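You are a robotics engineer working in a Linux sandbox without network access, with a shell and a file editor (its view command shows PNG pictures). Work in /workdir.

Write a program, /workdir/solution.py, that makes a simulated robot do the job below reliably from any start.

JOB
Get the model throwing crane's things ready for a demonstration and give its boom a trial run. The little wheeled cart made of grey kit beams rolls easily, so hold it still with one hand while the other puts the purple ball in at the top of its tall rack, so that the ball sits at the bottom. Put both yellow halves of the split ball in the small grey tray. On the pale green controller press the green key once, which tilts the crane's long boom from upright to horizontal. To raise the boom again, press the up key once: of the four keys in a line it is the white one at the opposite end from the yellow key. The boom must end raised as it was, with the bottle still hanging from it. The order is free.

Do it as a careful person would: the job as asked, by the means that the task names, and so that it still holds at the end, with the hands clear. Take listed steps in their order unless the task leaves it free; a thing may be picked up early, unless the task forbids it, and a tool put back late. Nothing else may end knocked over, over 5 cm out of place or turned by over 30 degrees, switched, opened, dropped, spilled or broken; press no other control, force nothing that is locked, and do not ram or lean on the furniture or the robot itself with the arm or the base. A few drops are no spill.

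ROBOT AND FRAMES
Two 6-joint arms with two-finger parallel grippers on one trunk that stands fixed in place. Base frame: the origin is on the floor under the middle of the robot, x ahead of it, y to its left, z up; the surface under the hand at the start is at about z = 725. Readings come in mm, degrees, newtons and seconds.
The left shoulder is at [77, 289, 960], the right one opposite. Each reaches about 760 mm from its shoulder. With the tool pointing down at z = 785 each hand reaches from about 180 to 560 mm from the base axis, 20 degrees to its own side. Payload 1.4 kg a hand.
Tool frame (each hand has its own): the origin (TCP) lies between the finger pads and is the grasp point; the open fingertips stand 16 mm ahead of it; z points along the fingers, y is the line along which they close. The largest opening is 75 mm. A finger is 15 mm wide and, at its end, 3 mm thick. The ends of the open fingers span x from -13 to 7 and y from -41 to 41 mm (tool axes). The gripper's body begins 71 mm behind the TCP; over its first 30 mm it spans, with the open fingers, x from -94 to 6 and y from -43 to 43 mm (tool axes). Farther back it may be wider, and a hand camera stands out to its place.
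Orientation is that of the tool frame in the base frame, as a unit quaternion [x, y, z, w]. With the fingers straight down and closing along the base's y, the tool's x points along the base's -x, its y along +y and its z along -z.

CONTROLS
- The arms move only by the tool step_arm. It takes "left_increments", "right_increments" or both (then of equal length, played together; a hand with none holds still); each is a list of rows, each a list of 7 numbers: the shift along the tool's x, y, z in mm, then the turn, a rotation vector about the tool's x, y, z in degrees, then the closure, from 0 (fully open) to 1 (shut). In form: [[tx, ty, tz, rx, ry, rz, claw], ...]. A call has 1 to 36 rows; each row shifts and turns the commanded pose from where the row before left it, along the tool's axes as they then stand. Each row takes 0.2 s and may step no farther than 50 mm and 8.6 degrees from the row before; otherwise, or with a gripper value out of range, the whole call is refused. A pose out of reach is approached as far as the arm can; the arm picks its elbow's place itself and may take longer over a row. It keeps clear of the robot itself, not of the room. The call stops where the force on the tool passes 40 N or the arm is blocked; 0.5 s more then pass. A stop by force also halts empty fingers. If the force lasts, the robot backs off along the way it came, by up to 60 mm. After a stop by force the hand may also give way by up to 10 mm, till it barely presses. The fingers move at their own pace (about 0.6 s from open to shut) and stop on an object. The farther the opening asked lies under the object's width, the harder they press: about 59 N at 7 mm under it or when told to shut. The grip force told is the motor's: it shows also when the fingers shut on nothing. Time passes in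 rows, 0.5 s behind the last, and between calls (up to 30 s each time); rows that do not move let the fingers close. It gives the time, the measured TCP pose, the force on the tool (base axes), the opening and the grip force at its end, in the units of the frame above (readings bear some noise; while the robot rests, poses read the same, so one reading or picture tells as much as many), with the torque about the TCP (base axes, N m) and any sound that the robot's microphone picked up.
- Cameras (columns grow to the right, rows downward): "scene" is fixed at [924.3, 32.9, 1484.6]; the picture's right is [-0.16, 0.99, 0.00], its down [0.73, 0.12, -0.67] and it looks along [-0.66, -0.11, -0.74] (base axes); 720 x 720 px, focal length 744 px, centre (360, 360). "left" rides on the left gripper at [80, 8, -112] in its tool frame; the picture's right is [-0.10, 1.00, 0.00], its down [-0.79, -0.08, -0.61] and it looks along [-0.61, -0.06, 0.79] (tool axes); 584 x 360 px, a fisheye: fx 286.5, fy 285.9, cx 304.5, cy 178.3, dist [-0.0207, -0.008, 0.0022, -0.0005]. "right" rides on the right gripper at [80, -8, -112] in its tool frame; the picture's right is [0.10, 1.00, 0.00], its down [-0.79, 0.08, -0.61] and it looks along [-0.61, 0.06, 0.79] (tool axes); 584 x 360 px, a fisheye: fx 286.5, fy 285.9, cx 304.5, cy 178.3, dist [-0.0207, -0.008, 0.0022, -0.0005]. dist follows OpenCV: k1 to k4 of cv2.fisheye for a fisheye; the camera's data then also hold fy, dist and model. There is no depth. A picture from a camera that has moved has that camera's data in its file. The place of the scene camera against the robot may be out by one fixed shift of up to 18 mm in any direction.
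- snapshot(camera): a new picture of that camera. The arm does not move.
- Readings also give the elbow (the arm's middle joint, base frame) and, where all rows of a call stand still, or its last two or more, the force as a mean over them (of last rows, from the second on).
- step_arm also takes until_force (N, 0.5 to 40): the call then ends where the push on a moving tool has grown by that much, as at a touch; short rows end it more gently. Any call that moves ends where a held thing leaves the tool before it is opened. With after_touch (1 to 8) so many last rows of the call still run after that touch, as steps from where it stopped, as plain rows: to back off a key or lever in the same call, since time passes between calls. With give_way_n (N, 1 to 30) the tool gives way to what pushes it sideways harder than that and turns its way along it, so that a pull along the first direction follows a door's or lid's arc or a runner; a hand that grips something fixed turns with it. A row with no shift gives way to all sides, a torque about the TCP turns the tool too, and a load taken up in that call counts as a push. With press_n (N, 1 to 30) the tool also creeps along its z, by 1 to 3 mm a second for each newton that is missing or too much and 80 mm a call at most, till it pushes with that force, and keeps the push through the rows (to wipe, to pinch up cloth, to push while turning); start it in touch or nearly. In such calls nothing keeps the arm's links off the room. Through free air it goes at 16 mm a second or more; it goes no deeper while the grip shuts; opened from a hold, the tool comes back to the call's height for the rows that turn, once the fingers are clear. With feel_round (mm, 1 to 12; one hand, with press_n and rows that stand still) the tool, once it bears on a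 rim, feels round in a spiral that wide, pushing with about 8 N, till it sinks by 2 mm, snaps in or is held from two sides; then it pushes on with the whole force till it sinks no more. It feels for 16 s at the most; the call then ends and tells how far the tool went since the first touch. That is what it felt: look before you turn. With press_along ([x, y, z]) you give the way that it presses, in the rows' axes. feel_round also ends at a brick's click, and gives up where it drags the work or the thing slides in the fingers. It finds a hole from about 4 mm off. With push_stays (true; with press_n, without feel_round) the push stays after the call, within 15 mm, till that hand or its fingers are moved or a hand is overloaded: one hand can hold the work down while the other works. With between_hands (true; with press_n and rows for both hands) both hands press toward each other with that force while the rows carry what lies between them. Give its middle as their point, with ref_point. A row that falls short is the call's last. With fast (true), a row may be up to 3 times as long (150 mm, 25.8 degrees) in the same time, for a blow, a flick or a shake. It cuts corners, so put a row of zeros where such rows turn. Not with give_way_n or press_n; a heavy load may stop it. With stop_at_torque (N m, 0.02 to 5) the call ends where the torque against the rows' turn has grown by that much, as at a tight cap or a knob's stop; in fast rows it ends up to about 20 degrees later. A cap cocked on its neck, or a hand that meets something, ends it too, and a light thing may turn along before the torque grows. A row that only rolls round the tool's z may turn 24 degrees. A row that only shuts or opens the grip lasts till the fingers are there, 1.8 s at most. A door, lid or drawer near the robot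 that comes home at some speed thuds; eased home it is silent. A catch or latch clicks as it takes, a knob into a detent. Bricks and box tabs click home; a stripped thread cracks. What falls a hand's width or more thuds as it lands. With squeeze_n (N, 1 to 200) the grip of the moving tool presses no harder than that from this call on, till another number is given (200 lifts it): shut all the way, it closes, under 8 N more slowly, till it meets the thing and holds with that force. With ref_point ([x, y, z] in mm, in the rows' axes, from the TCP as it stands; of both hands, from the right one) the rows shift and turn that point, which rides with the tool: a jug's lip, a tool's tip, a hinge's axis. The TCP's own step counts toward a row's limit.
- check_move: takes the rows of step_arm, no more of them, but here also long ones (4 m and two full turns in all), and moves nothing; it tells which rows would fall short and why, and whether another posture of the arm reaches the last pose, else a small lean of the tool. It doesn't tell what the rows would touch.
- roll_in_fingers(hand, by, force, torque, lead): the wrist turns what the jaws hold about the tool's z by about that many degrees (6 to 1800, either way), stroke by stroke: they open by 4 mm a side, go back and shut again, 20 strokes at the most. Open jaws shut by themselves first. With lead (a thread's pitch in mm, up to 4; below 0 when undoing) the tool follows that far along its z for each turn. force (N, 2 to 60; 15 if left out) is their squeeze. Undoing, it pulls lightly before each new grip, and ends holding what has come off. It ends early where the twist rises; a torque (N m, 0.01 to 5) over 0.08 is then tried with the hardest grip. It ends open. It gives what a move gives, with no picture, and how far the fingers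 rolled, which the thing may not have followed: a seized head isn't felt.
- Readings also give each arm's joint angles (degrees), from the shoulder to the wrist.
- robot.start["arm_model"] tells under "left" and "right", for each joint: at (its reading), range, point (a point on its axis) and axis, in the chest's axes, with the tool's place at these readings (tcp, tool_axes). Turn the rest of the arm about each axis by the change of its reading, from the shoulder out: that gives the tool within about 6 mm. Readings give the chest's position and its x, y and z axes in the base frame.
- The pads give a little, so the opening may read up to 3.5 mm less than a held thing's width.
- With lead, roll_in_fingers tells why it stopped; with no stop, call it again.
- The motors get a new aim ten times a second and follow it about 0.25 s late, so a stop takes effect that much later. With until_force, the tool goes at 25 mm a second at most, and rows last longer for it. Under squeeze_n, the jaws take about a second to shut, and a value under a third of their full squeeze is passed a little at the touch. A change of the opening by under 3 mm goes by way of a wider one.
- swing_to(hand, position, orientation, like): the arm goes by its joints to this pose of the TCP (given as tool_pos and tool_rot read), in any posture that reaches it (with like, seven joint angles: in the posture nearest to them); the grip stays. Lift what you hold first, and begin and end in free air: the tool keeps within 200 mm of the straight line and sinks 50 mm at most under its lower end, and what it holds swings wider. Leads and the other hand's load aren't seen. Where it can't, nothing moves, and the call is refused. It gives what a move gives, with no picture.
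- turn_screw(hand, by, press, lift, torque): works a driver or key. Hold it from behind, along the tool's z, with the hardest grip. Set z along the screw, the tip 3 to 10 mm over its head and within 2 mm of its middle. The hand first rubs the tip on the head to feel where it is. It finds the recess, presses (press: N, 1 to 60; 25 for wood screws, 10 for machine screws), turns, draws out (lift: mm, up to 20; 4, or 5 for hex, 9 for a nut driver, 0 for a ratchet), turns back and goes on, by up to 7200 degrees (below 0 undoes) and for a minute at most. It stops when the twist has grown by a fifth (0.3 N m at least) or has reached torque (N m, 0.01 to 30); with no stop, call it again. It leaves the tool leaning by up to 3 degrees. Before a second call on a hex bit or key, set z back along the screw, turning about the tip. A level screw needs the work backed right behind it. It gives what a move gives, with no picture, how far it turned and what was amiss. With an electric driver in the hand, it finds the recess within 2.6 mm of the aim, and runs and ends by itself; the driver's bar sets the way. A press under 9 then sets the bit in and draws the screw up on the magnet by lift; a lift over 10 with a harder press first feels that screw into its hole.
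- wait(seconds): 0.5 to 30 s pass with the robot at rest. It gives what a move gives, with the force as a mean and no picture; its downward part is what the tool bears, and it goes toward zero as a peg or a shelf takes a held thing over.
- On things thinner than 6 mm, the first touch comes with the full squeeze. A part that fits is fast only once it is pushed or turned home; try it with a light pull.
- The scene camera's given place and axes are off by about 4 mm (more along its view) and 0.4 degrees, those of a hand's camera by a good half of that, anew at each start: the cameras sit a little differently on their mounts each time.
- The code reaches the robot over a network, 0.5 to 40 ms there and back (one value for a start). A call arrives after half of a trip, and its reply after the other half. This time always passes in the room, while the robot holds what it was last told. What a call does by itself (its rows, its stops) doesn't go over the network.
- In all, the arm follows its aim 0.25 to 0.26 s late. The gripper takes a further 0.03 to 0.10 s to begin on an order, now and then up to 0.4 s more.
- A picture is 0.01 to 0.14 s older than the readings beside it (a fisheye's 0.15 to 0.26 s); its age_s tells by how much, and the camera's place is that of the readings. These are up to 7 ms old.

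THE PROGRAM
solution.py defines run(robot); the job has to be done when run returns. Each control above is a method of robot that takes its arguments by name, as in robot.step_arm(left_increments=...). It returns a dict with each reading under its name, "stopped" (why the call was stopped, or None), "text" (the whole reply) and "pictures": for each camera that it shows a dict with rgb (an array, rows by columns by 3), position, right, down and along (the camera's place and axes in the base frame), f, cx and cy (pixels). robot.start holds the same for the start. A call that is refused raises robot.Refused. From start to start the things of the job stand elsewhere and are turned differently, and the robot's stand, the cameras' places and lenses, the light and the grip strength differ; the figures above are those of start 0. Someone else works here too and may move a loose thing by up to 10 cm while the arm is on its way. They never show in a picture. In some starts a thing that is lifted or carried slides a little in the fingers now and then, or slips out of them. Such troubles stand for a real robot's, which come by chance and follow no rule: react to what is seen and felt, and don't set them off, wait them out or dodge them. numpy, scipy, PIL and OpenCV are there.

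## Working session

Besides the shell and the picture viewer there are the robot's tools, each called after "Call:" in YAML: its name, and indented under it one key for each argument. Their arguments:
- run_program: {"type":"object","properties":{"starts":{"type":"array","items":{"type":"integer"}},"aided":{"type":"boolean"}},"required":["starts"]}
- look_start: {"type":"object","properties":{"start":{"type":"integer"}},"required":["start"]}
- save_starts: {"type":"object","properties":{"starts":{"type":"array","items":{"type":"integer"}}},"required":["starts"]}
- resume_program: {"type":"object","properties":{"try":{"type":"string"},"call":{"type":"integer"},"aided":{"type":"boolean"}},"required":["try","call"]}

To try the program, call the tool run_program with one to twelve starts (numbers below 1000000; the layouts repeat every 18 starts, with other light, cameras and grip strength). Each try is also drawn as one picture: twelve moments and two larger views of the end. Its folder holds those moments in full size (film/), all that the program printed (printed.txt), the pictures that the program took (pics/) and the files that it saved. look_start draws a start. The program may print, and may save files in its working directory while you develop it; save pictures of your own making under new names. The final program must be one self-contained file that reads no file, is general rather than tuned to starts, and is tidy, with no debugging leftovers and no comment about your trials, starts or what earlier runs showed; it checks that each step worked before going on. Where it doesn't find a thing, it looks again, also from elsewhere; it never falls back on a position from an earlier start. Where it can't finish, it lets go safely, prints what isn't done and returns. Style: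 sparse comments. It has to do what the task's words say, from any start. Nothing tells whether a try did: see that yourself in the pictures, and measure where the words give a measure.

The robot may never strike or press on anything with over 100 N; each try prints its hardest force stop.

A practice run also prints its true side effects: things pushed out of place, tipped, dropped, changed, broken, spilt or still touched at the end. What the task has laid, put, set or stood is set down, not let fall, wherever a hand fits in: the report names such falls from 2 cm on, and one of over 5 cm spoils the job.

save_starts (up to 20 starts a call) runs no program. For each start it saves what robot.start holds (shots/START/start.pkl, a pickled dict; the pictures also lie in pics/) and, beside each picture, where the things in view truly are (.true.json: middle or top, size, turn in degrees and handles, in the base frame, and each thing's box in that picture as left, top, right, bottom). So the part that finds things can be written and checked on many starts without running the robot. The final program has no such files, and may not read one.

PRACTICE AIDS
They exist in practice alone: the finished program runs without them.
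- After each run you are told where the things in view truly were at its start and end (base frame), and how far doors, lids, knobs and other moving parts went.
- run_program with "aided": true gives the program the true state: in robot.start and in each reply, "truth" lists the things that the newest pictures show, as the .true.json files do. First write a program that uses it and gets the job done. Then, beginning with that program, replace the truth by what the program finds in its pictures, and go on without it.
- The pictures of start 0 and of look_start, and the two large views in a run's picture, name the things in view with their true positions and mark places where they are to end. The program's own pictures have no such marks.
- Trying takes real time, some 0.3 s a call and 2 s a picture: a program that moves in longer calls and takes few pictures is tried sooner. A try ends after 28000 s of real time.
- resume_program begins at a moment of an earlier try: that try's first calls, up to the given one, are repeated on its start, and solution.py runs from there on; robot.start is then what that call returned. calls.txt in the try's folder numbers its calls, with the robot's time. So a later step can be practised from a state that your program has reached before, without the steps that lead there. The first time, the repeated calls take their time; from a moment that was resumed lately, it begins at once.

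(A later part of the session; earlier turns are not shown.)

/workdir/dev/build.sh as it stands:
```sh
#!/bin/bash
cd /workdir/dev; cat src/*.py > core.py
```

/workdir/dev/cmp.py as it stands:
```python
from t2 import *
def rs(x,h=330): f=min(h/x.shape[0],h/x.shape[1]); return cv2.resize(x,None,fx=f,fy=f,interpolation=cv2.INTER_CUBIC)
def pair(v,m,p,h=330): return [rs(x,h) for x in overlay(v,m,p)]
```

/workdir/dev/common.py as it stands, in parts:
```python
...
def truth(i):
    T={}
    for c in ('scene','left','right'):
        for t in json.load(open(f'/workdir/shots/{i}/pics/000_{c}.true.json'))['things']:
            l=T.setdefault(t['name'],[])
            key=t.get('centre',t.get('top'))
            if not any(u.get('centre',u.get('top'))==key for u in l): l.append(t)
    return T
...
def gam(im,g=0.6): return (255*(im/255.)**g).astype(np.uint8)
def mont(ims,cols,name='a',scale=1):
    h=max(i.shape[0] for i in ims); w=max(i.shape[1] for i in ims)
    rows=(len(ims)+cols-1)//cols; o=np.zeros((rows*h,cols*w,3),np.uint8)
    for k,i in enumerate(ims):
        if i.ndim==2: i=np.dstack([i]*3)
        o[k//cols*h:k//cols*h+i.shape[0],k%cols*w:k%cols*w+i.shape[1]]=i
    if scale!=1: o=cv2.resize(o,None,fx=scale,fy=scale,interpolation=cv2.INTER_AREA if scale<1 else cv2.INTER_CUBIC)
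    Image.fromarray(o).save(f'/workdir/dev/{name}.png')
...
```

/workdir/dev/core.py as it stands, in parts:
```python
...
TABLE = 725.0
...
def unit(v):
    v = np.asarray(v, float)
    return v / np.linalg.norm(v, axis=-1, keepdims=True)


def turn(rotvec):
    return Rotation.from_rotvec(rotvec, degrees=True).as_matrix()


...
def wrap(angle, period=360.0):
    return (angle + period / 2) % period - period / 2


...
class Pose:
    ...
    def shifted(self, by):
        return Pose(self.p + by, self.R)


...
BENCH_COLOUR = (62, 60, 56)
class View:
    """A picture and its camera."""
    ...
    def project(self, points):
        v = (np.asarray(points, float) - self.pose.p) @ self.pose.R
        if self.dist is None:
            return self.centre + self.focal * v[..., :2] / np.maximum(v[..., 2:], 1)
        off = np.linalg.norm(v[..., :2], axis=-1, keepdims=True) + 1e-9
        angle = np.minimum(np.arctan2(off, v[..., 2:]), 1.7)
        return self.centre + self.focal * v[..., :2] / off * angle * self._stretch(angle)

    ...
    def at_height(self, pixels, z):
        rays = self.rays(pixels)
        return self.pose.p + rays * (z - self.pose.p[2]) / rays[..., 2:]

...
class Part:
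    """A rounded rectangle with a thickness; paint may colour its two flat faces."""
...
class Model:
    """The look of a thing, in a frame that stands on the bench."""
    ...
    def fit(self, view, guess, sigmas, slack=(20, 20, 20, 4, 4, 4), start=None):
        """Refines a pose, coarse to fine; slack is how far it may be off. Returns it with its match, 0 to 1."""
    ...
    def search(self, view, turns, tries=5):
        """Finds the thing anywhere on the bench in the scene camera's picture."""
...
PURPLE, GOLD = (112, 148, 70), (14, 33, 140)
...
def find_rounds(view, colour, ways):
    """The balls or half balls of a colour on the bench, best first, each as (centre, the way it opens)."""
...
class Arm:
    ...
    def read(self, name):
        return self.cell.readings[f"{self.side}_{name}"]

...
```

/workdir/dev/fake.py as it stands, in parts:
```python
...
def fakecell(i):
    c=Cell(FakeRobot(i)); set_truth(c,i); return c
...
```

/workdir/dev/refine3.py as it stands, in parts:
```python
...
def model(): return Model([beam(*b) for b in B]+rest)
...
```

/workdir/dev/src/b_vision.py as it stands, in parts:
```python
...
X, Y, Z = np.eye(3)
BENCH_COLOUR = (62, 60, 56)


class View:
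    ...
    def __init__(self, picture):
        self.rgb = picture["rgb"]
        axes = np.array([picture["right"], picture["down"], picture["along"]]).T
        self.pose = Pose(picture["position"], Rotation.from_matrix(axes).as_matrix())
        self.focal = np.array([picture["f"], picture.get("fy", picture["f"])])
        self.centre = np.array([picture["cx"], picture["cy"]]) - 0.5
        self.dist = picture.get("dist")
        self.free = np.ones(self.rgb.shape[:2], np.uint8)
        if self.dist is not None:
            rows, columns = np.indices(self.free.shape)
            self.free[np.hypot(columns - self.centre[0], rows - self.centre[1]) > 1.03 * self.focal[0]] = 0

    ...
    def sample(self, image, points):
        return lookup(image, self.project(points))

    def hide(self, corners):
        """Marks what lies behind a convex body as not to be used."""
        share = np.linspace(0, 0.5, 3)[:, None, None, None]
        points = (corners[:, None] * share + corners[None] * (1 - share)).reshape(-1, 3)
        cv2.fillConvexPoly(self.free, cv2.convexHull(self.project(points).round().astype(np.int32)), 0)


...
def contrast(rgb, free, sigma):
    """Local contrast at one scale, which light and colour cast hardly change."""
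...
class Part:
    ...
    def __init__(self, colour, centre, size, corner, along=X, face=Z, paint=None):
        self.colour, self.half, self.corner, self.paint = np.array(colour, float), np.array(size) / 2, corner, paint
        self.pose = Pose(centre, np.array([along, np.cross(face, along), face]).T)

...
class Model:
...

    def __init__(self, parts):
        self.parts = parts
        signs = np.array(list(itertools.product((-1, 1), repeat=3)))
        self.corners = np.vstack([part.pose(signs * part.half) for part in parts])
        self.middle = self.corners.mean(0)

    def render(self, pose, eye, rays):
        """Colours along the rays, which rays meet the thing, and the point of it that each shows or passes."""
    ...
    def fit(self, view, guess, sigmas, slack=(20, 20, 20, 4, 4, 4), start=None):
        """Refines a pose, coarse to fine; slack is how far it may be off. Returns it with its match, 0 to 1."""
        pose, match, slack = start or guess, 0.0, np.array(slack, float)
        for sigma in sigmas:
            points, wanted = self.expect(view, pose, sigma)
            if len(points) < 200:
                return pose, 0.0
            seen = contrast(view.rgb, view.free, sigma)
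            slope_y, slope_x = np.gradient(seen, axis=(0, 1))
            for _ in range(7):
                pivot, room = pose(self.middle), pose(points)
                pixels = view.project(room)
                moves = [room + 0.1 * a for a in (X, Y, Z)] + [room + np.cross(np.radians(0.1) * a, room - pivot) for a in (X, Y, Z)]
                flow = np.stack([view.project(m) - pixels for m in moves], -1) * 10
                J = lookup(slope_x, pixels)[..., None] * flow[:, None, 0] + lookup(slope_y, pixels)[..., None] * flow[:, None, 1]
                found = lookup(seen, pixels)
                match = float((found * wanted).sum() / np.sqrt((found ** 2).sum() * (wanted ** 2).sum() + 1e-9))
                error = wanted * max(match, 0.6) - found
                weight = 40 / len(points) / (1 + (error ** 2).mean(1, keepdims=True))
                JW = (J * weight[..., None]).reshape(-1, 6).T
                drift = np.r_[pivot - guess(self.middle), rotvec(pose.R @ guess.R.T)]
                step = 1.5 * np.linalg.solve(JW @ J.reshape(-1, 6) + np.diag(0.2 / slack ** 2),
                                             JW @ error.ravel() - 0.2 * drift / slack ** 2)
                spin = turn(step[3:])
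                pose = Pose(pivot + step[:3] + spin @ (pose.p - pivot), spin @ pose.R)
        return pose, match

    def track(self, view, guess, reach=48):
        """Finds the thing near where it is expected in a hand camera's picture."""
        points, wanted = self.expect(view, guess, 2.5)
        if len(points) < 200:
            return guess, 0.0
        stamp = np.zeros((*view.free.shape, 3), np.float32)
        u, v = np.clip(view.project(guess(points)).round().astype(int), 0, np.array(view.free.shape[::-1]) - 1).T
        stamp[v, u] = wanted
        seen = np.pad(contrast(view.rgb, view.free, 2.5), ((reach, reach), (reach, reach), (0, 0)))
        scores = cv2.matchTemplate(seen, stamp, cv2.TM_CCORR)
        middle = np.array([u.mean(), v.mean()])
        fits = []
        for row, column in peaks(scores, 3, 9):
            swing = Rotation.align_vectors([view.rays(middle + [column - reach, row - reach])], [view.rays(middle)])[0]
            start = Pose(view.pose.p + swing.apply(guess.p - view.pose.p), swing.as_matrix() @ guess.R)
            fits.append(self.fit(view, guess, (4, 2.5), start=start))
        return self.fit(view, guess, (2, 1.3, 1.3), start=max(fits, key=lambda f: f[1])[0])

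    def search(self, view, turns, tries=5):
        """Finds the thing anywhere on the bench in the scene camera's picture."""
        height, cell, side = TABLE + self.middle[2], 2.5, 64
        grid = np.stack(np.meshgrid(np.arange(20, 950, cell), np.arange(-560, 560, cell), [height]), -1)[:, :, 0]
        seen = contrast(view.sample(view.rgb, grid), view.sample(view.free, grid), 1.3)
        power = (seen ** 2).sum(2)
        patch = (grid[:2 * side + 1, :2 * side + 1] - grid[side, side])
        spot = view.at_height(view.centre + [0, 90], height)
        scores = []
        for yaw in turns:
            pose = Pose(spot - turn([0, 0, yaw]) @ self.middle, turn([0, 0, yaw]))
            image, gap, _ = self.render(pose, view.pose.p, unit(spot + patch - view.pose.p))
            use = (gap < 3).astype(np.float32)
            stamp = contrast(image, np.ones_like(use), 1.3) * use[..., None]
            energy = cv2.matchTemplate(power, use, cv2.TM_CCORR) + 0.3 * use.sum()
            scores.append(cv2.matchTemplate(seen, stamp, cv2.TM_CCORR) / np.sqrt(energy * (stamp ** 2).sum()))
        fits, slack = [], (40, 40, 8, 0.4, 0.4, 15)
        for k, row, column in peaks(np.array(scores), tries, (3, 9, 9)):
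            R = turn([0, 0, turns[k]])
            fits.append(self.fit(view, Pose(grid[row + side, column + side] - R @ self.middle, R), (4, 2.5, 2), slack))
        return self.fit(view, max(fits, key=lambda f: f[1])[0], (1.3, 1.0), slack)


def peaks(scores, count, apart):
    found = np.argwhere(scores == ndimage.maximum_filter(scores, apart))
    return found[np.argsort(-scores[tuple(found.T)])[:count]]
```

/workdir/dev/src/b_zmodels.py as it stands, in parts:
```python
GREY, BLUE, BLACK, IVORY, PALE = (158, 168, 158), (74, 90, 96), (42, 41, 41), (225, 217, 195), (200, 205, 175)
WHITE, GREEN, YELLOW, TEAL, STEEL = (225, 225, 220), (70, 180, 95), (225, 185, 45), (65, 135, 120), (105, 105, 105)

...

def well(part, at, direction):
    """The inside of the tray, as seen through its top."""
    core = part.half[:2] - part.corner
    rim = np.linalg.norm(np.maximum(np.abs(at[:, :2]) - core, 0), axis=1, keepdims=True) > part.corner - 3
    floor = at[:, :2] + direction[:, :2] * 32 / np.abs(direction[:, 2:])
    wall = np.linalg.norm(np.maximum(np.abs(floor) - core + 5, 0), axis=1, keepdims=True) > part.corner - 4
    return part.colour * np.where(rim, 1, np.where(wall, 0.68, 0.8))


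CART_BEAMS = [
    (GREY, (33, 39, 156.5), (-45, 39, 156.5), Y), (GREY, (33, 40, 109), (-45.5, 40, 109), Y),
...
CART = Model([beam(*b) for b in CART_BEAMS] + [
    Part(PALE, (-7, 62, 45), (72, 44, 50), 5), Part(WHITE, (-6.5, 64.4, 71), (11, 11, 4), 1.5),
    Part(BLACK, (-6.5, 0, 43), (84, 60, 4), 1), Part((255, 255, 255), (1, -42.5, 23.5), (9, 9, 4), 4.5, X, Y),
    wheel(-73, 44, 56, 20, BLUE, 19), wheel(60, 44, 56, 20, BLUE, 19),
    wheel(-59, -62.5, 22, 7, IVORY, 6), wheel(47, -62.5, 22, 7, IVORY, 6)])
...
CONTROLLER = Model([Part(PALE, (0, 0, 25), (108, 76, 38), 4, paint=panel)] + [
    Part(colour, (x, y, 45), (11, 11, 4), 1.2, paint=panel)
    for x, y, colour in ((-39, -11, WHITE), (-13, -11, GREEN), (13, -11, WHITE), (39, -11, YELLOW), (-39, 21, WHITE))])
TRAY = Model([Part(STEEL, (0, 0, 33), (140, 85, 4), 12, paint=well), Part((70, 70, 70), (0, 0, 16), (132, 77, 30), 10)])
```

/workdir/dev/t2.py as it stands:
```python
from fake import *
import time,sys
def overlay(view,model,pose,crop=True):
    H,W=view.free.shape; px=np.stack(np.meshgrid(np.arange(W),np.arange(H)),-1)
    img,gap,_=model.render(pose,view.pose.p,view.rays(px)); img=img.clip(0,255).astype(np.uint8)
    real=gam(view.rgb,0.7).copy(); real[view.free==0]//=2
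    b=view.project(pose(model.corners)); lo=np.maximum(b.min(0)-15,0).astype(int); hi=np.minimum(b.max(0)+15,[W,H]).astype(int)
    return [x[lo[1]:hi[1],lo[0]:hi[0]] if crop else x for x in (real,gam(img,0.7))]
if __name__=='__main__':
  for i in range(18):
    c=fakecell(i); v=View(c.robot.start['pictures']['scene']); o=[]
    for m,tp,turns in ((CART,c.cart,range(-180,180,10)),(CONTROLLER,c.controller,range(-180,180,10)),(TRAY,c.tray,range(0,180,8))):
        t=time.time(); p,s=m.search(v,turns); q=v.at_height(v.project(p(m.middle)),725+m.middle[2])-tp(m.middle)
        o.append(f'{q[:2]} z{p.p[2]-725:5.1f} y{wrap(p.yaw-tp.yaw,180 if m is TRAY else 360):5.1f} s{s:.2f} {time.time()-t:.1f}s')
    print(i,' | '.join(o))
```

View /workdir/dev/a.png

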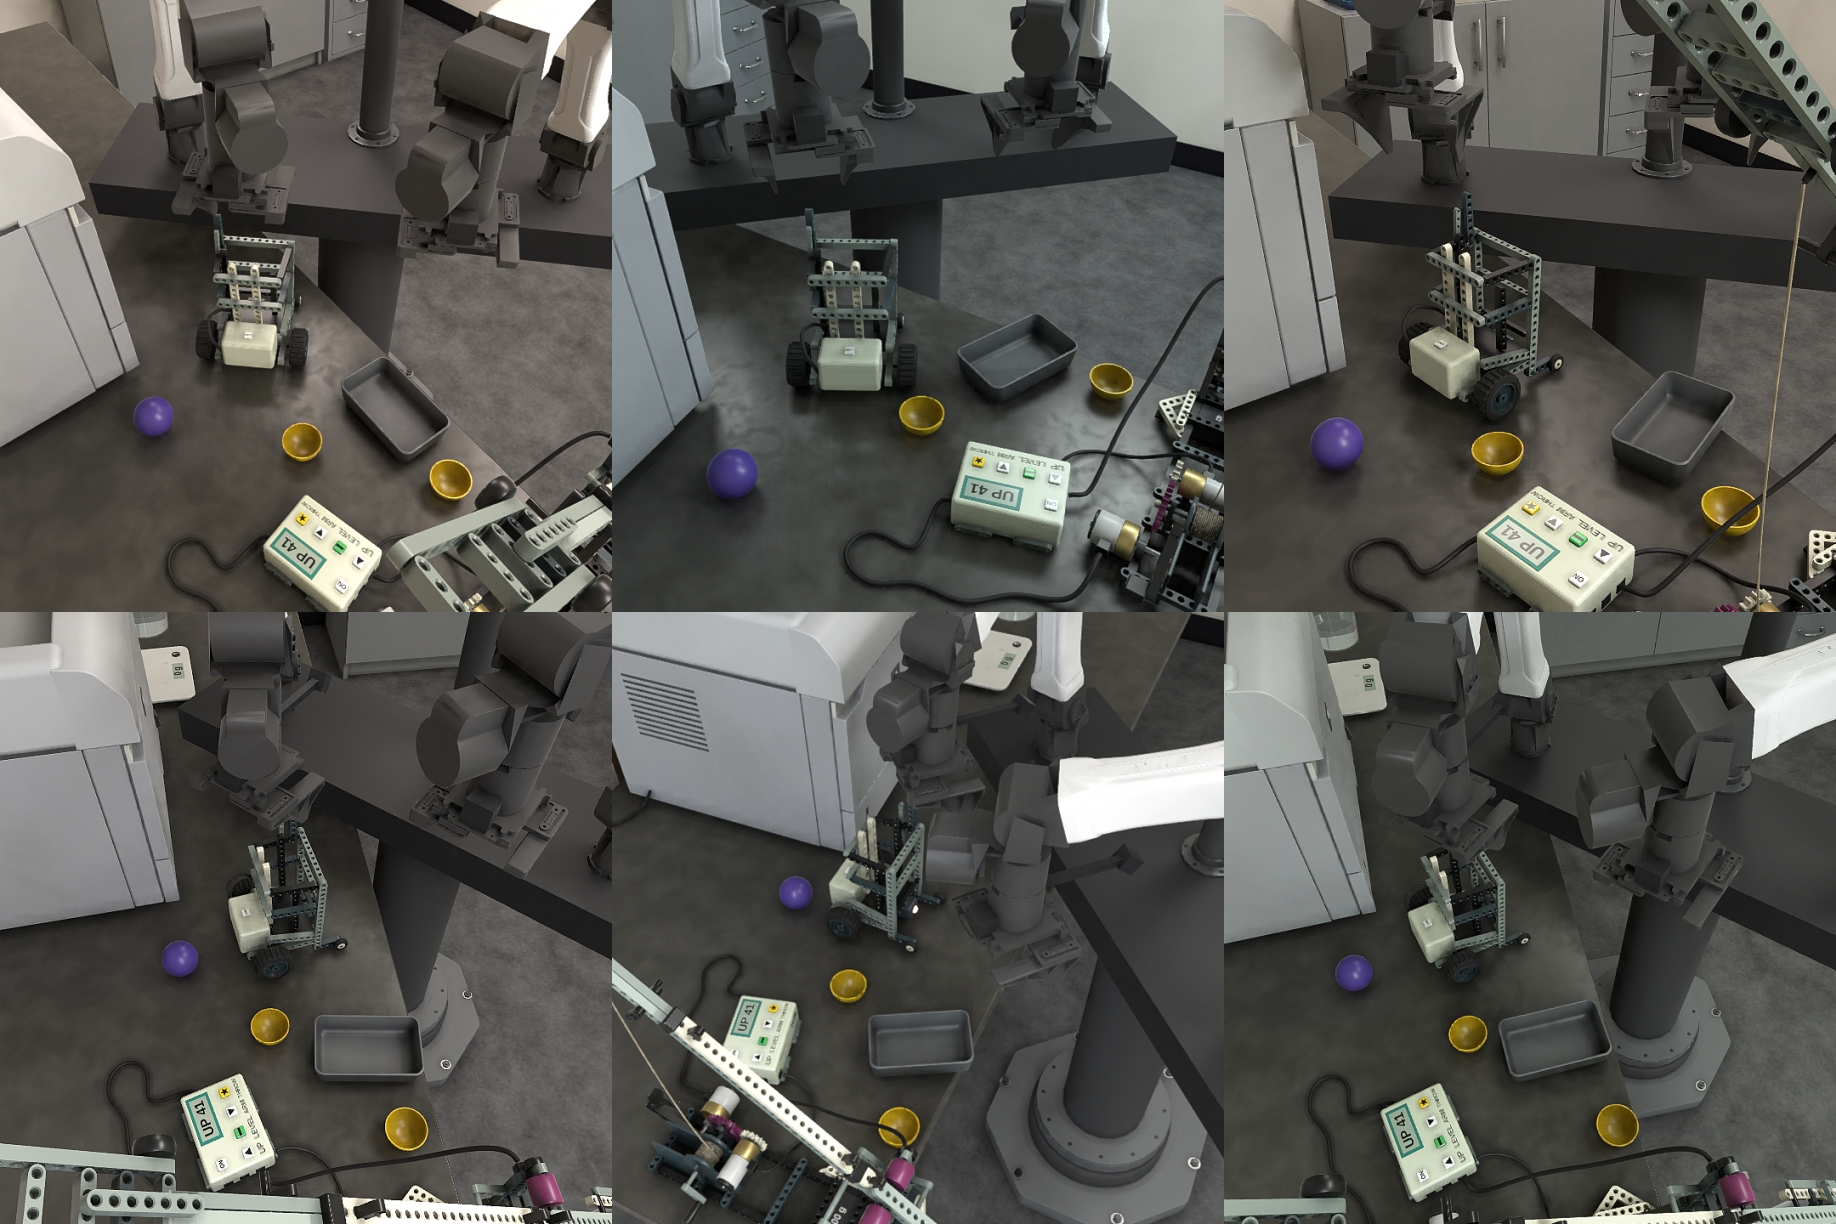

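```bash
cd /workdir/dev; cat > t5.py <<'E'
from cmp import *
ims=[]
for i in range(18):
    c=fakecell(i); v=View(c.robot.start['pictures']['scene'])
    b=find_rounds(v,GOLD,(1,)); o=np.mean([min((x[0]-k for k in c.halves),key=np.linalg.norm) for x in b],0)
    p=c.tray.shifted(o*[1,1,0])
    a,r=overlay(v,TRAY,p); a=(np.clip(a.astype(float)*1.6-40,0,255)).astype(np.uint8)
    ims.append(rs(a,300))
mont(ims,6)
E
python t5.py
```

```text
(no output)
```

View /workdir/dev/a.png

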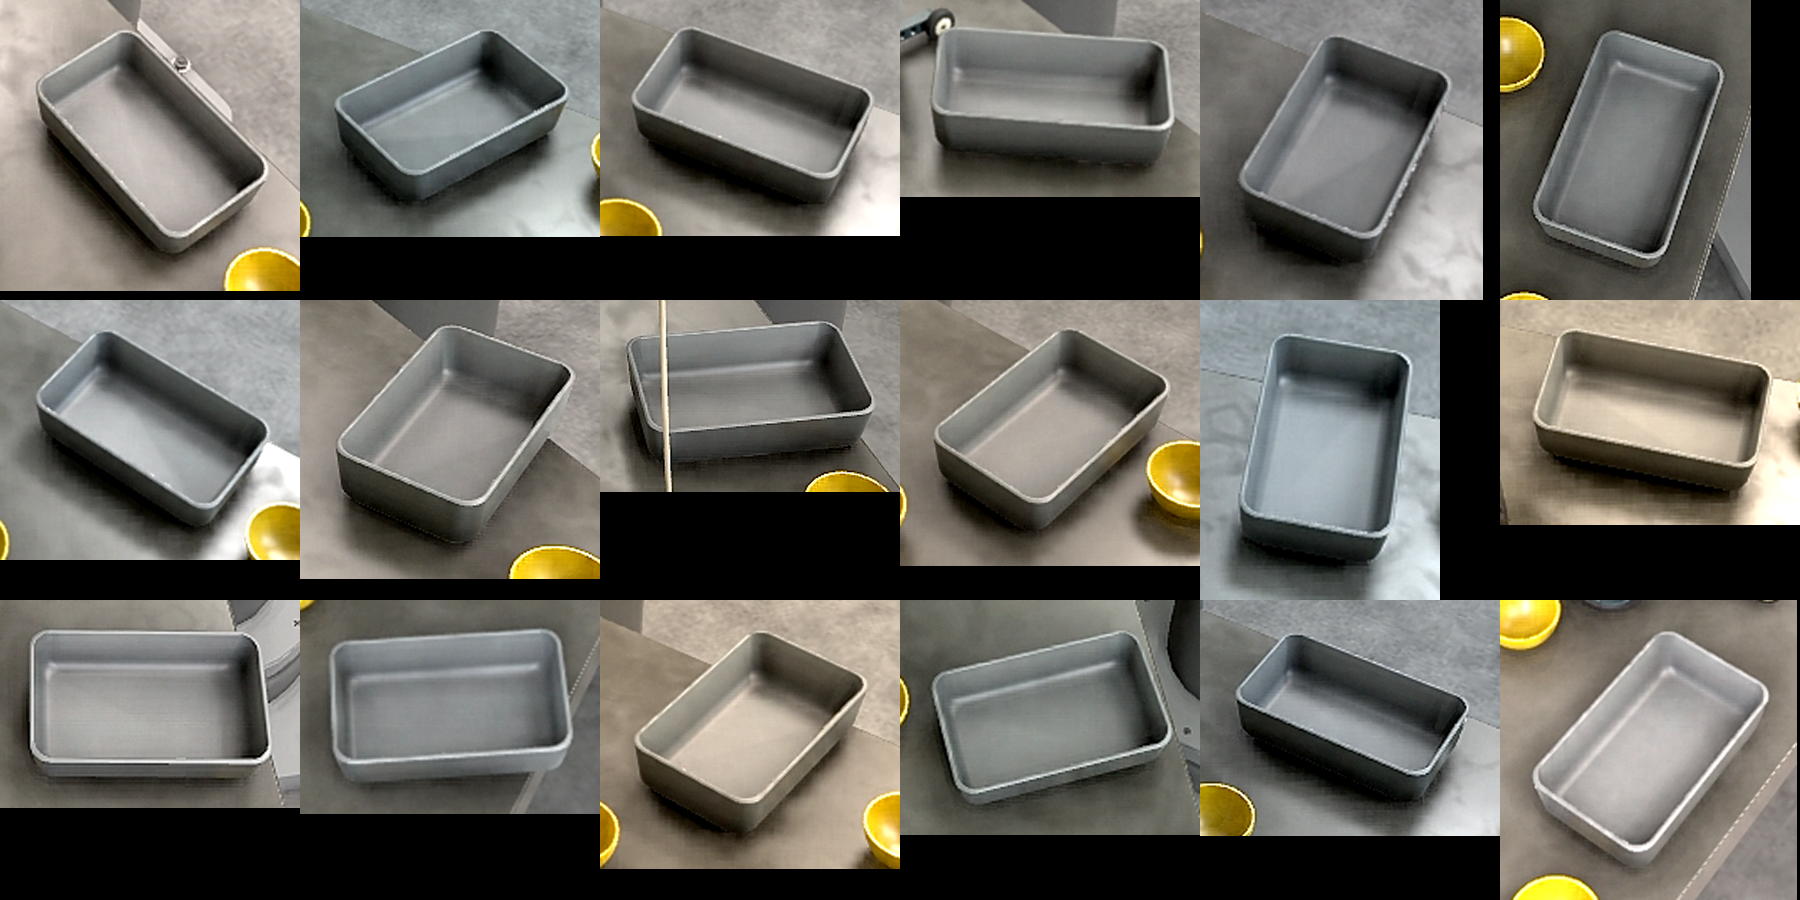

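```bash
cd /workdir/dev; python - <<'E'
import re
s=open('src/b_zmodels.py').read()
a=s.index('def well'); b=s.index('CART_BEAMS')
s=s[:a]+'''def well(part, at, direction):
    """The inside of the tray, as seen through its top."""
    core = part.half[:2] - part.corner
    rim = np.linalg.norm(np.maximum(np.abs(at[:, :2]) - core, 0), axis=1, keepdims=True) > part.corner - 2.6
    floor = at[:, :2] + direction[:, :2] * 30 / np.abs(direction[:, 2:])
    wall = np.linalg.norm(np.maximum(np.abs(floor) - core + 3, 0), axis=1, keepdims=True) > part.corner - 3
    return part.colour * np.where(rim, 1, np.where(wall, 0.57, 0.65))


'''+s[b:]
s=re.sub(r'TRAY = .*\n','TRAY = Model([Part(STEEL, (0, 0, 34.2), (140, 85, 1.6), 12, paint=well), Part(BENCH_COLOUR, (0, 0, 17), (138, 83, 33), 11)])\n',s)
s=s.replace('(105, 105, 105)','(100, 100, 98)')
open('src/b_zmodels.py','w').write(s)
E
./build.sh; cat > t6.py <<'E'
from cmp import *
ims=[]
for i in range(18):
    c=fakecell(i); v=View(c.robot.start['pictures']['scene'])
    b=find_rounds(v,GOLD,(1,)); o=np.mean([min((x[0]-k for k in c.halves),key=np.linalg.norm) for x in b],0)
    tp=c.tray.shifted(o*[1,1,0]); m=TRAY
    p0,s0=m.fit(v,tp,(2,1.3,1.0),(40,40,8,.4,.4,15))
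    t=time.time(); p,s=m.search(v,range(0,180,8)); q=v.at_height(v.project(p(m.middle)),725+m.middle[2])-tp(m.middle)
    print(i,(p0.p-tp.p),round(s0,2),f'{q[:2]} z{p.p[2]-725:5.1f} y{wrap(p.yaw-tp.yaw,180):5.1f} s{s:.2f} {time.time()-t:.1f}s')
    if i in(0,1,7): ims+=pair(v,m,p0,300)
mont(ims,6)
E
python t6.py
```

```text
0 [4.  0.4 9.8] 0.68 [-2.6  0.9] z 11.3 y -0.1 s0.68 4.8s
1 [0.3 1.1 2. ] 0.73 [-1.8  2. ] z  2.3 y -0.9 s0.73 5.0s
2 [-1.8  1.7  0.4] 0.71 [-2.1  1.8] z  1.0 y -0.1 s0.70 5.1s
3 [-6.9  0.3 -4. ] 0.68 [-1.9  0.6] z -4.0 y -0.1 s0.67 4.6s
4 [0.5 1.5 1.9] 0.71 [-1.   2.3] z  1.4 y  0.4 s0.72 5.0s
5 [-0.9 -1.3 -4.3] 0.77 [0.1 0.4] z -4.9 y -0.0 s0.77 5.3s
6 [-0.9  2.   0.2] 0.7 [-1.   2.1] z  0.7 y -0.5 s0.70 4.9s
7 [4.7 1.7 7.3] 0.7 [-4.5  1.6] z  8.5 y  0.1 s0.70 4.8s
8 [3.8 1.9 6.8] 0.57 [  55.2 -488.3] z  1.1 y 15.3 s0.48 4.4s
9 [-3.   1.3 -0.9] 0.73 [-2.  1.] z -0.9 y  0.2 s0.73 5.1s
10 [1.3 1.7 3. ] 0.66 [-247.7 -133.8] z  9.2 y 16.5 s0.25 5.9s
11 [ 2.1 -1.3  6.7] 0.66 [-2.2  2.2] z  8.0 y -0.0 s0.66 5.3s
12 [1.2 0.8 4.2] 0.76 [-0.8 -0.1] z  4.6 y  0.3 s0.76 4.7s
13 [-0.2 -0.1  0.3] 0.73 [-0.3 -0.3] z  0.3 y  0.7 s0.73 4.4s
14 [-2.1  0.6 -0.3] 0.71 [-1.8  0.5] z  0.3 y  0.4 s0.71 4.6s
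15 [1.2 1.9 5. ] 0.76 [-0.9  0.6] z  5.6 y  0.4 s0.76 4.4s
16 [-2.4  2.5 -1.5] 0.67 [-0.9  1.8] z -0.9 y  0.1 s0.67 4.0s
17 [0.1 2.9 4.2] 0.76 [-0.4  0.2] z  5.3 y -0.3 s0.76 4.1s
```

```bash
cd /workdir/dev; python - <<'E'
s=open('src/b_vision.py').read()
s=s.replace('''        self.free = np.ones(self.rgb.shape[:2], np.uint8)
''','''        self.free = np.ones(self.rgb.shape[:2], np.uint8)
        self.layers = {}
''')
s=s.replace('''    def hide(self, corners):''','''    def layer(self, sigma):
        """The picture's contrast at one scale, with its slopes down and to the right."""
        if sigma not in self.layers:
            seen = contrast(self.rgb, self.free, sigma)
            self.layers[sigma] = (seen, *np.gradient(seen, axis=(0, 1)))
        return self.layers[sigma]

    def hide(self, corners):''')
s=s.replace('''            seen = contrast(view.rgb, view.free, sigma)
            slope_y, slope_x = np.gradient(seen, axis=(0, 1))
''','''            seen, slope_y, slope_x = view.layer(sigma)
''')
s=s.replace("np.pad(contrast(view.rgb, view.free, 2.5),","np.pad(view.layer(2.5)[0],")
a=s.index('    def search'); b=s.index('def peaks')
s=s[:a]+'''    def search(self, view, turns, tries=8):
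        """Finds the thing anywhere within the robot's reach in the scene camera's picture."""
        height, cell, side = TABLE + self.middle[2], 2.5, 56
        grid = np.stack(np.meshgrid(np.arange(60, 920, cell), np.arange(-520, 520, cell), [height]), -1)[:, :, 0]
        seen = contrast(view.sample(view.rgb, grid), view.sample(view.free, grid), self.grain)
        power = (seen ** 2).sum(2)
        patch = grid[:2 * side + 1, :2 * side + 1] - grid[side, side]
        spot = grid.mean((0, 1))
        scores = []
        for yaw in turns:
            pose = Pose(spot - turn([0, 0, yaw]) @ self.middle, turn([0, 0, yaw]))
            image, gap, _ = self.render(pose, view.pose.p, unit(spot + patch - view.pose.p))
            use = (gap < 3).astype(np.float32)
            stamp = contrast(image, np.ones_like(use), self.grain) * use[..., None]
            energy = cv2.matchTemplate(power, use, cv2.TM_CCORR) + 0.3 * use.sum()
            scores.append(cv2.matchTemplate(seen, stamp, cv2.TM_CCORR) / np.sqrt(energy * (stamp ** 2).sum()))
        fits = []
        for k, row, column in peaks(np.array(scores), tries, (3, 9, 9)):
            R = turn([0, 0, turns[k]])
            guess = Pose(grid[row + side, column + side] - R @ self.middle, R)
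            fits.append(self.fit(view, guess, (4, 2.5, 2) if self.grain > 1 else (2, 1.3), ON_BENCH))
        best = max(fits, key=lambda f: f[1] * view.sample(view.free, f[0](self.corners)).mean() ** 0.5)
        return self.fit(view, best[0], (1.3, 1.0), ON_BENCH)


'''+s[b:]
s=s.replace('''    def __init__(self, parts):
        self.parts = parts
''','''    def __init__(self, parts, grain=1.3):
        self.parts, self.grain = parts, grain
''')
s=s.replace("BENCH_COLOUR = (62, 60, 56)\n","BENCH_COLOUR = (62, 60, 56)\nON_BENCH = (40, 40, 8, 0.4, 0.4, 15)\n")
open('src/b_vision.py','w').write(s)
s=open('src/b_zmodels.py').read()
s=s.replace("(138, 83, 33), 11)])","(138, 83, 33), 11)], 0.8)")
open('src/b_zmodels.py','w').write(s)
E
./build.sh; sed -i 's/range(0,180,8)/range(0,180,5)/' t2.py; python t2.py
```

```text
0 [128.2  18.1] z 20.5 y-174.2 s0.16 7.7s | [ 5.7 -5. ] z 24.2 y  0.2 s0.70 3.8s | [ 2.6 -2.6] z 11.0 y -0.1 s0.68 3.7s
1 [-11.5   0.4] z  5.6 y -0.5 s0.54 7.3s | [-9.4 -1.1] z 12.2 y -0.4 s0.56 3.4s | [-10.8   1.7] z  2.3 y -0.8 s0.73 3.5s
2 [ 2.5 15.5] z  3.2 y -0.2 s0.51 7.2s | [ 2.9 14.1] z  9.8 y -0.4 s0.62 3.5s | [ 1.8 16.9] z  0.5 y -0.1 s0.71 3.8s
3 [-4.6  5.2] z  1.0 y -0.1 s0.54 6.8s | [-4.2  4.5] z  6.2 y -0.3 s0.58 4.0s | [-4.8  6. ] z -4.0 y -0.0 s0.67 3.5s
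4 [-1.8 14. ] z  1.0 y  0.2 s0.55 6.7s | [-2.9 12.9] z 10.9 y -0.0 s0.65 3.7s | [-2.8 16.9] z  1.7 y  0.4 s0.72 3.8s
5 [10.6  8.1] z -0.9 y  0.2 s0.60 6.1s | [10.3  6.8] z 16.8 y  0.2 s0.63 3.2s | [10.7  9.2] z -4.3 y -0.0 s0.77 3.9s
6 [-1.7  4.4] z  0.9 y -0.5 s0.51 6.6s | [-1.  2.] z 12.7 y -0.4 s0.73 3.5s | [-0.6  4.3] z  0.5 y -0.5 s0.70 4.5s
7 [-91.3 212. ] z  4.5 y-144.3 s0.14 7.2s | [-2.3  4. ] z 17.0 y -0.2 s0.56 3.8s | [-7.2  6.4] z  7.9 y  0.1 s0.70 3.7s
8 [-0.9 -3.7] z  8.9 y  0.1 s0.53 6.9s | [ 5.4 -1.2] z 17.8 y -0.4 s0.62 3.6s | [1.6 1.4] z  7.2 y -0.5 s0.57 3.9s
9 [-132.    87.8] z -1.9 y -8.8 s0.12 6.7s | [-8.3 -8.4] z  5.5 y -0.4 s0.58 3.3s | [-9.3 -5.3] z -1.4 y  0.1 s0.73 3.7s
10 [-13.8   9.6] z  5.5 y -0.9 s0.52 6.7s | [-11.    5.4] z  9.4 y -0.7 s0.63 3.4s | [-11.7  10.5] z  3.5 y -0.3 s0.66 3.6s
11 [-21.1  -3.9] z  7.5 y -0.3 s0.55 6.7s | [-19.3  -4.6] z 11.9 y -0.1 s0.59 3.1s | [-22.2  -1.7] z  7.4 y -0.0 s0.66 3.6s
12 [ -9.2 -25.3] z  8.7 y  0.0 s0.57 6.3s | [ -5.9 -23. ] z 24.0 y  0.3 s0.62 3.1s | [ -7.9 -22.2] z  5.1 y  0.7 s0.76 3.4s
13 [5.8 0.1] z  2.9 y  0.3 s0.55 5.9s | [5.6 1.6] z 25.1 y  0.5 s0.60 3.6s | [4.4 2.6] z  0.5 y  0.7 s0.73 3.5s
14 [-92.4 223. ] z  5.5 y175.9 s0.13 6.8s | [ 9.1 -6.5] z  9.5 y  0.1 s0.59 3.5s | [ 8.3 -6. ] z  0.3 y  0.4 s0.71 4.2s
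15 [-0.7  7.7] z  6.9 y -0.6 s0.53 7.1s | [0.8 8.3] z 24.2 y  0.3 s0.64 3.1s | [-0.9 11.1] z  5.6 y  0.4 s0.76 3.4s
16 [-155.    48.2] z  1.7 y-171.1 s0.09 6.4s | [-13.6   6.8] z  8.4 y -0.2 s0.53 3.3s | [-12.8  10. ] z -1.3 y  0.1 s0.67 3.5s
17 [-4.6  6.1] z  5.6 y -0.2 s0.62 5.8s | [-1.6  6.1] z 20.9 y  0.1 s0.62 3.2s | [-3.3  9.8] z  5.0 y -0.3 s0.76 4.0s
```

```bash
cd /workdir/dev; cat > t7.py <<'E'
from cmp import *
ims=[]
for i in range(18):
    c=fakecell(i); v=View(c.robot.start['pictures']['scene'])
    p,s=TRAY.fit(v,c.tray,(4,2.5,2,1.3),ON_BENCH)
    b=find_rounds(v,PURPLE,(0,)); o=b[0][0]-c.ball
    P=c.printer.shifted(o*[1,1,0])
    a,z=np.meshgrid(np.arange(-60,340,1.4),np.arange(380,-40,-1.4))
    im=v.sample(v.rgb,P(np.stack([a,0*a,z],-1))).copy(); im[::50,::5]=(255,0,0); im[::5,43]=(0,255,0); im[271,::5]=(0,255,0)
    ims.append(im)
mont(ims,6)
E
python t7.py; python -c "
from common import *
print(np.mean([np.array(truth(i)['up key'][0]['centre'])-truth(i)['level key'][0]['centre'] for i in range(18) if 'up key' in truth(i)],0).round(2).tolist())"
```

```text
[12.17, 22.44, 0.0]
```

View /workdir/dev/a.png

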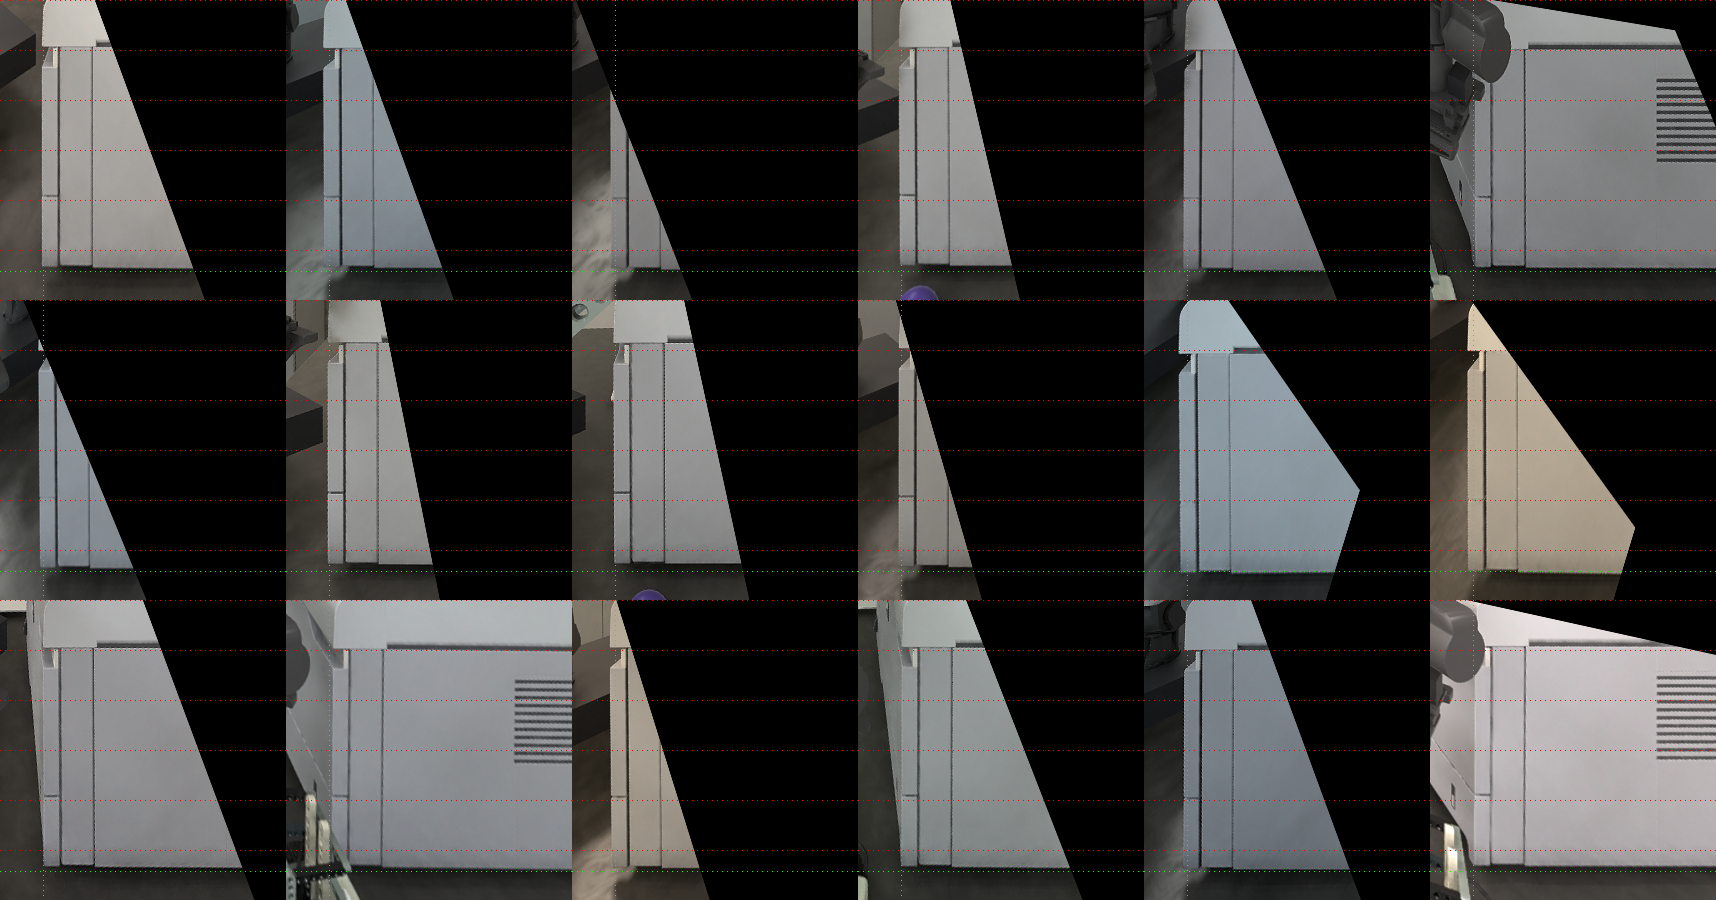

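```bash
cd /workdir/dev; python - <<'E'
s=open('src/b_vision.py').read()
a=s.index('    def search'); b=s.index('def peaks')
s=s[:a]+'''    def search(self, view, spot):
        """Finds the thing, turned any way, on the stretch of bench around a spot."""
        cell, side, turns = 2.5, 56, np.arange(0, self.period, 8 * self.grain)
        span = np.arange(-side - TILE // 5 - 8, side + TILE // 5 + 9) * cell
        grid = np.stack(np.meshgrid(span + spot[0], span + spot[1], [TABLE + self.middle[2]]), -1)[:, :, 0]
        seen = contrast(view.sample(view.rgb, grid), view.sample(view.free, grid), self.grain)
        power, spot = (seen ** 2).sum(2), grid.mean((0, 1))
        rays = unit(spot + grid[:2 * side + 1, :2 * side + 1] - grid[side, side] - view.pose.p)
        scores = []
        for yaw in turns:
            pose = Pose(spot - turn([0, 0, yaw]) @ self.middle, turn([0, 0, yaw]))
            image, gap, _ = self.render(pose, view.pose.p, rays)
            use = (gap < 3).astype(np.float32)
            stamp = contrast(image, np.ones_like(use), self.grain) * use[..., None]
            energy = cv2.matchTemplate(power, use, cv2.TM_CCORR) + 0.3 * use.sum()
            scores.append(cv2.matchTemplate(seen, stamp, cv2.TM_CCORR) / np.sqrt(energy * (stamp ** 2).sum() + 1e-3))
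        fits = []
        for k, row, column in peaks(np.array(scores), 4, (3, 9, 9)):
            R = turn([0, 0, turns[k]])
            guess = Pose(grid[row + side, column + side] - R @ self.middle, R)
            fits.append(self.fit(view, guess, (4, 2.5, 2) if self.grain > 1 else (2, 1.3), ON_BENCH))
        return self.stand(view, max(fits, key=lambda f: f[1] * self.shown(view, f[0]))[0])

    def shown(self, view, pose):
        return view.sample(view.free, pose(self.corners)).mean() ** 0.5

    def stand(self, view, guess):
        """Refines the place of the thing standing on the bench; returns it with its match."""
        pose, match = self.fit(view, guess, (2, 1.3, 1.0), ON_BENCH)
        R = turn([0, 0, pose.yaw])
        middle = view.at_height(view.project(pose(self.middle)), TABLE + self.middle[2])
        return Pose(middle - R @ self.middle, R), match * self.shown(view, pose)


'''+s[b:]
s=s.replace('''    def __init__(self, parts, grain=1.3):
        self.parts, self.grain = parts, grain
        signs = np.array(list(itertools.product((-1, 1), repeat=3)))
        self.corners = np.vstack([part.pose(signs * part.half) for part in parts])
''','''    def __init__(self, parts, grain=1.3, period=360, extent=None):
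        self.parts, self.grain, self.period = parts, grain, period
        self.corners = np.vstack([part.pose(SIGNS * part.half) for part in extent or parts])
''')
s=s.replace("ON_BENCH = (40, 40, 8, 0.4, 0.4, 15)\n","ON_BENCH = (40, 40, 8, 0.4, 0.4, 15)\nSIGNS = np.array(list(itertools.product((-1, 1), repeat=3)))\nTILE = 260\n")
open('src/b_vision.py','w').write(s)
s=open('src/b_zmodels.py').read()
s=s.replace("(138, 83, 33), 11)], 0.8)","""(138, 83, 33), 11)], 0.8, 180)
PRINTER = Model([Part(WHITE, (225, -225, 200), (450, 450, 390), 1), Part(BLACK, (23, 0, 160), (3, 1, 310), 0.4),
                 Part(GREY, (70, 0, 160), (2, 1, 310), 0.4), Part(GREY, (11, 0, 105), (22, 1, 2), 0.4)],
                extent=[Part(WHITE, (45, 0, 60), (100, 2, 120), 1)])""")
open('src/b_zmodels.py','w').write(s)
E
./build.sh; cat > t2.py <<'E'
from fake import *
import time,sys
def overlay(view,model,pose,crop=True):
    H,W=view.free.shape; px=np.stack(np.meshgrid(np.arange(W),np.arange(H)),-1)
    img,gap,_=model.render(pose,view.pose.p,view.rays(px)); img=img.clip(0,255).astype(np.uint8)
    real=gam(view.rgb,0.7).copy(); real[view.free==0]//=2
    b=view.project(pose(model.corners)); lo=np.maximum(b.min(0)-15,0).astype(int); hi=np.minimum(b.max(0)+15,[W,H]).astype(int)
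    return [x[lo[1]:hi[1],lo[0]:hi[0]] if crop else x for x in (real,gam(img,0.7))]
if __name__=='__main__':
  tiles=[(x,y) for x in (350,610) for y in (-260,0,260)]
  for i in map(int,sys.argv[1:]):
    c=fakecell(i); v=View(c.robot.start['pictures']['scene']); o=[]
    for m,tp in ((CART,c.cart),(CONTROLLER,c.controller),(TRAY,c.tray),(PRINTER,c.printer)):
        t=time.time(); F=[m.search(v,s) for s in tiles]; good=[s for p,s in F if np.linalg.norm(p.p-tp.p)<45]; bad=[s for p,s in F if np.linalg.norm(p.p-tp.p)>=45]
        p,s=max(F,key=lambda f:f[1])
        o.append(f'{(p.p-tp.p)[:2]} y{wrap(p.yaw-tp.yaw,m.period):4.1f} s{s:.2f} n{len(good)} bad{max(bad):.2f} {time.time()-t:.0f}s')
    print(i,' | '.join(o),flush=True)
E
export OMP_NUM_THREADS=1; (python t2.py 0 1 2 3 4 5 6 7 8 > o1.txt &  python t2.py 9 10 11 12 13 14 15 16 17 > o2.txt; wait); cat o1.txt o2.txt
```

```text
Still running in the background as job /tmp/bash_jobs.1000/ee5b6021b035 (pid 2818).
```

```bash
cd /workdir/dev; cat /tmp/bash_jobs.1000/ee5b6021b035/rc 2>/dev/null; cat o1.txt o2.txt; ps aux | grep t2.py | head -3
```

```text
0
0 [ 0.6 -6.6] y-0.4 s0.50 n2 bad0.14 34s | [ 5.7 -5. ] y 0.2 s0.70 n1 bad0.41 14s | [ 2.5 -2.6] y-0.0 s0.68 n2 bad0.40 17s | [-85.4 -97.5] y73.6 s0.70 n0 bad0.70 20s
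1 [-11.5   0.4] y-0.4 s0.54 n1 bad0.13 32s | [-9.4 -1.1] y-0.5 s0.56 n1 bad0.33 13s | [-10.8   1.6] y-0.8 s0.73 n2 bad0.39 15s | [-109.4  316.1] y-170.6 s0.69 n2 bad0.69 18s
2 [ 2.5 15.6] y-0.1 s0.51 n1 bad0.09 34s | [ 2.8 14.1] y-0.4 s0.61 n1 bad0.29 14s | [ 1.8 16.9] y-0.1 s0.71 n2 bad0.35 15s | [-110.5  327.1] y-177.8 s0.76 n1 bad0.76 17s
3 [ -22.3 -202.2] y70.8 s0.20 n0 bad0.20 32s | [-4.2  4.5] y-0.3 s0.58 n1 bad0.44 13s | [-4.8  6. ] y-0.0 s0.67 n1 bad0.35 13s | [ 20.9 -29.5] y 1.8 s0.59 n1 bad0.47 16s
4 [-1.8 14. ] y 0.1 s0.56 n2 bad0.16 25s | [-2.9 12.9] y-0.0 s0.65 n1 bad0.36 12s | [-2.8 16.9] y 0.3 s0.72 n4 bad0.41 13s | [-6.9 17.2] y 1.4 s0.88 n1 bad0.72 15s
5 [10.6  8.1] y 0.2 s0.60 n2 bad0.17 31s | [10.3  6.8] y 0.2 s0.63 n1 bad0.38 12s | [10.7  9.2] y 0.0 s0.77 n1 bad0.38 15s | [10.8  1.5] y 2.3 s0.74 n2 bad0.36 18s
6 [-1.7  4.5] y-0.5 s0.51 n1 bad0.17 32s | [-1.  2.] y-0.4 s0.73 n1 bad0.34 14s | [-0.6  4.3] y-0.5 s0.70 n1 bad0.33 16s | [-129.3  -65.2] y62.0 s0.86 n1 bad0.86 19s
7 [ 151.8 -157.1] y-103.6 s0.11 n0 bad0.11 37s | [-2.4  4. ] y-0.3 s0.55 n1 bad0.32 16s | [-7.2  6.4] y 0.1 s0.70 n1 bad0.28 16s | [47. 29.] y13.2 s0.49 n0 bad0.49 18s
8 [  81.7 -278.7] y-123.0 s0.17 n0 bad0.17 32s | [ 5.3 -1.2] y-0.4 s0.62 n1 bad0.46 12s | [1.6 1.4] y-0.6 s0.56 n2 bad0.43 12s | [ 27.3 -45.2] y 1.5 s0.68 n0 bad0.68 15s
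9 [ -67.5 -207.2] y13.9 s0.16 n0 bad0.16 34s | [-8.3 -8.5] y-0.4 s0.58 n1 bad0.32 16s | [-9.3 -5.3] y 0.1 s0.73 n2 bad0.36 17s | [-100.3  323.5] y-173.5 s0.49 n1 bad0.49 20s
10 [-13.9   9.5] y-0.8 s0.51 n1 bad0.12 30s | [-11.2   5.4] y-0.6 s0.63 n1 bad0.34 14s | [-11.7  10.5] y-0.3 s0.66 n3 bad0.33 15s | [-18.8  12.3] y 0.9 s0.85 n1 bad0.58 17s
11 [-21.1  -4. ] y-0.3 s0.55 n1 bad0.12 30s | [-19.3  -4.6] y-0.1 s0.58 n1 bad0.33 14s | [-22.2  -1.7] y-0.0 s0.66 n2 bad0.34 13s | [-24.1  -1.6] y 1.4 s0.84 n1 bad0.78 16s
12 [ -9.3 -25.3] y-0.0 s0.57 n1 bad0.19 26s | [ -5.9 -23. ] y 0.3 s0.62 n1 bad0.39 11s | [ -8.  -22.2] y 0.5 s0.76 n3 bad0.47 11s | [ -8.4 -30.5] y 1.1 s0.92 n1 bad0.71 16s
13 [5.8 0.1] y 0.3 s0.55 n1 bad0.18 24s | [5.7 1.6] y 0.5 s0.60 n1 bad0.29 11s | [4.4 2.6] y 0.7 s0.73 n3 bad0.38 14s | [-179.5  438.1] y93.0 s0.79 n0 bad0.79 16s
14 [-93.8 226.9] y176.2 s0.14 n0 bad0.14 34s | [ 9.1 -6.5] y 0.0 s0.59 n1 bad0.30 13s | [ 8.3 -6. ] y 0.4 s0.71 n1 bad0.35 13s | [-79.6 332.1] y177.2 s0.54 n0 bad0.54 19s
15 [-0.7  7.7] y-0.6 s0.53 n1 bad0.19 30s | [0.9 8.3] y 0.3 s0.64 n1 bad0.42 12s | [-0.9 11.1] y 0.4 s0.76 n2 bad0.33 14s | [-0.6  4.6] y 1.3 s0.91 n2 bad0.56 17s
16 [-182.6 -191.6] y104.9 s0.22 n0 bad0.22 32s | [-13.6   6.8] y-0.2 s0.53 n1 bad0.38 14s | [-12.8  10. ] y 0.1 s0.67 n2 bad0.43 14s | [-20.1  11.3] y 2.2 s0.84 n2 bad0.76 18s
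17 [-4.6  6.1] y-0.2 s0.62 n2 bad0.15 30s | [-1.6  6.1] y 0.1 s0.62 n1 bad0.32 13s | [-3.3  9.8] y-0.3 s0.76 n3 bad0.33 14s | [ 32.  -32.4] y 1.4 s0.79 n0 bad0.79 14s
agent     2954  0.0  0.0   4320  2676 ?        S    01:02   0:00 grep t2.py
```

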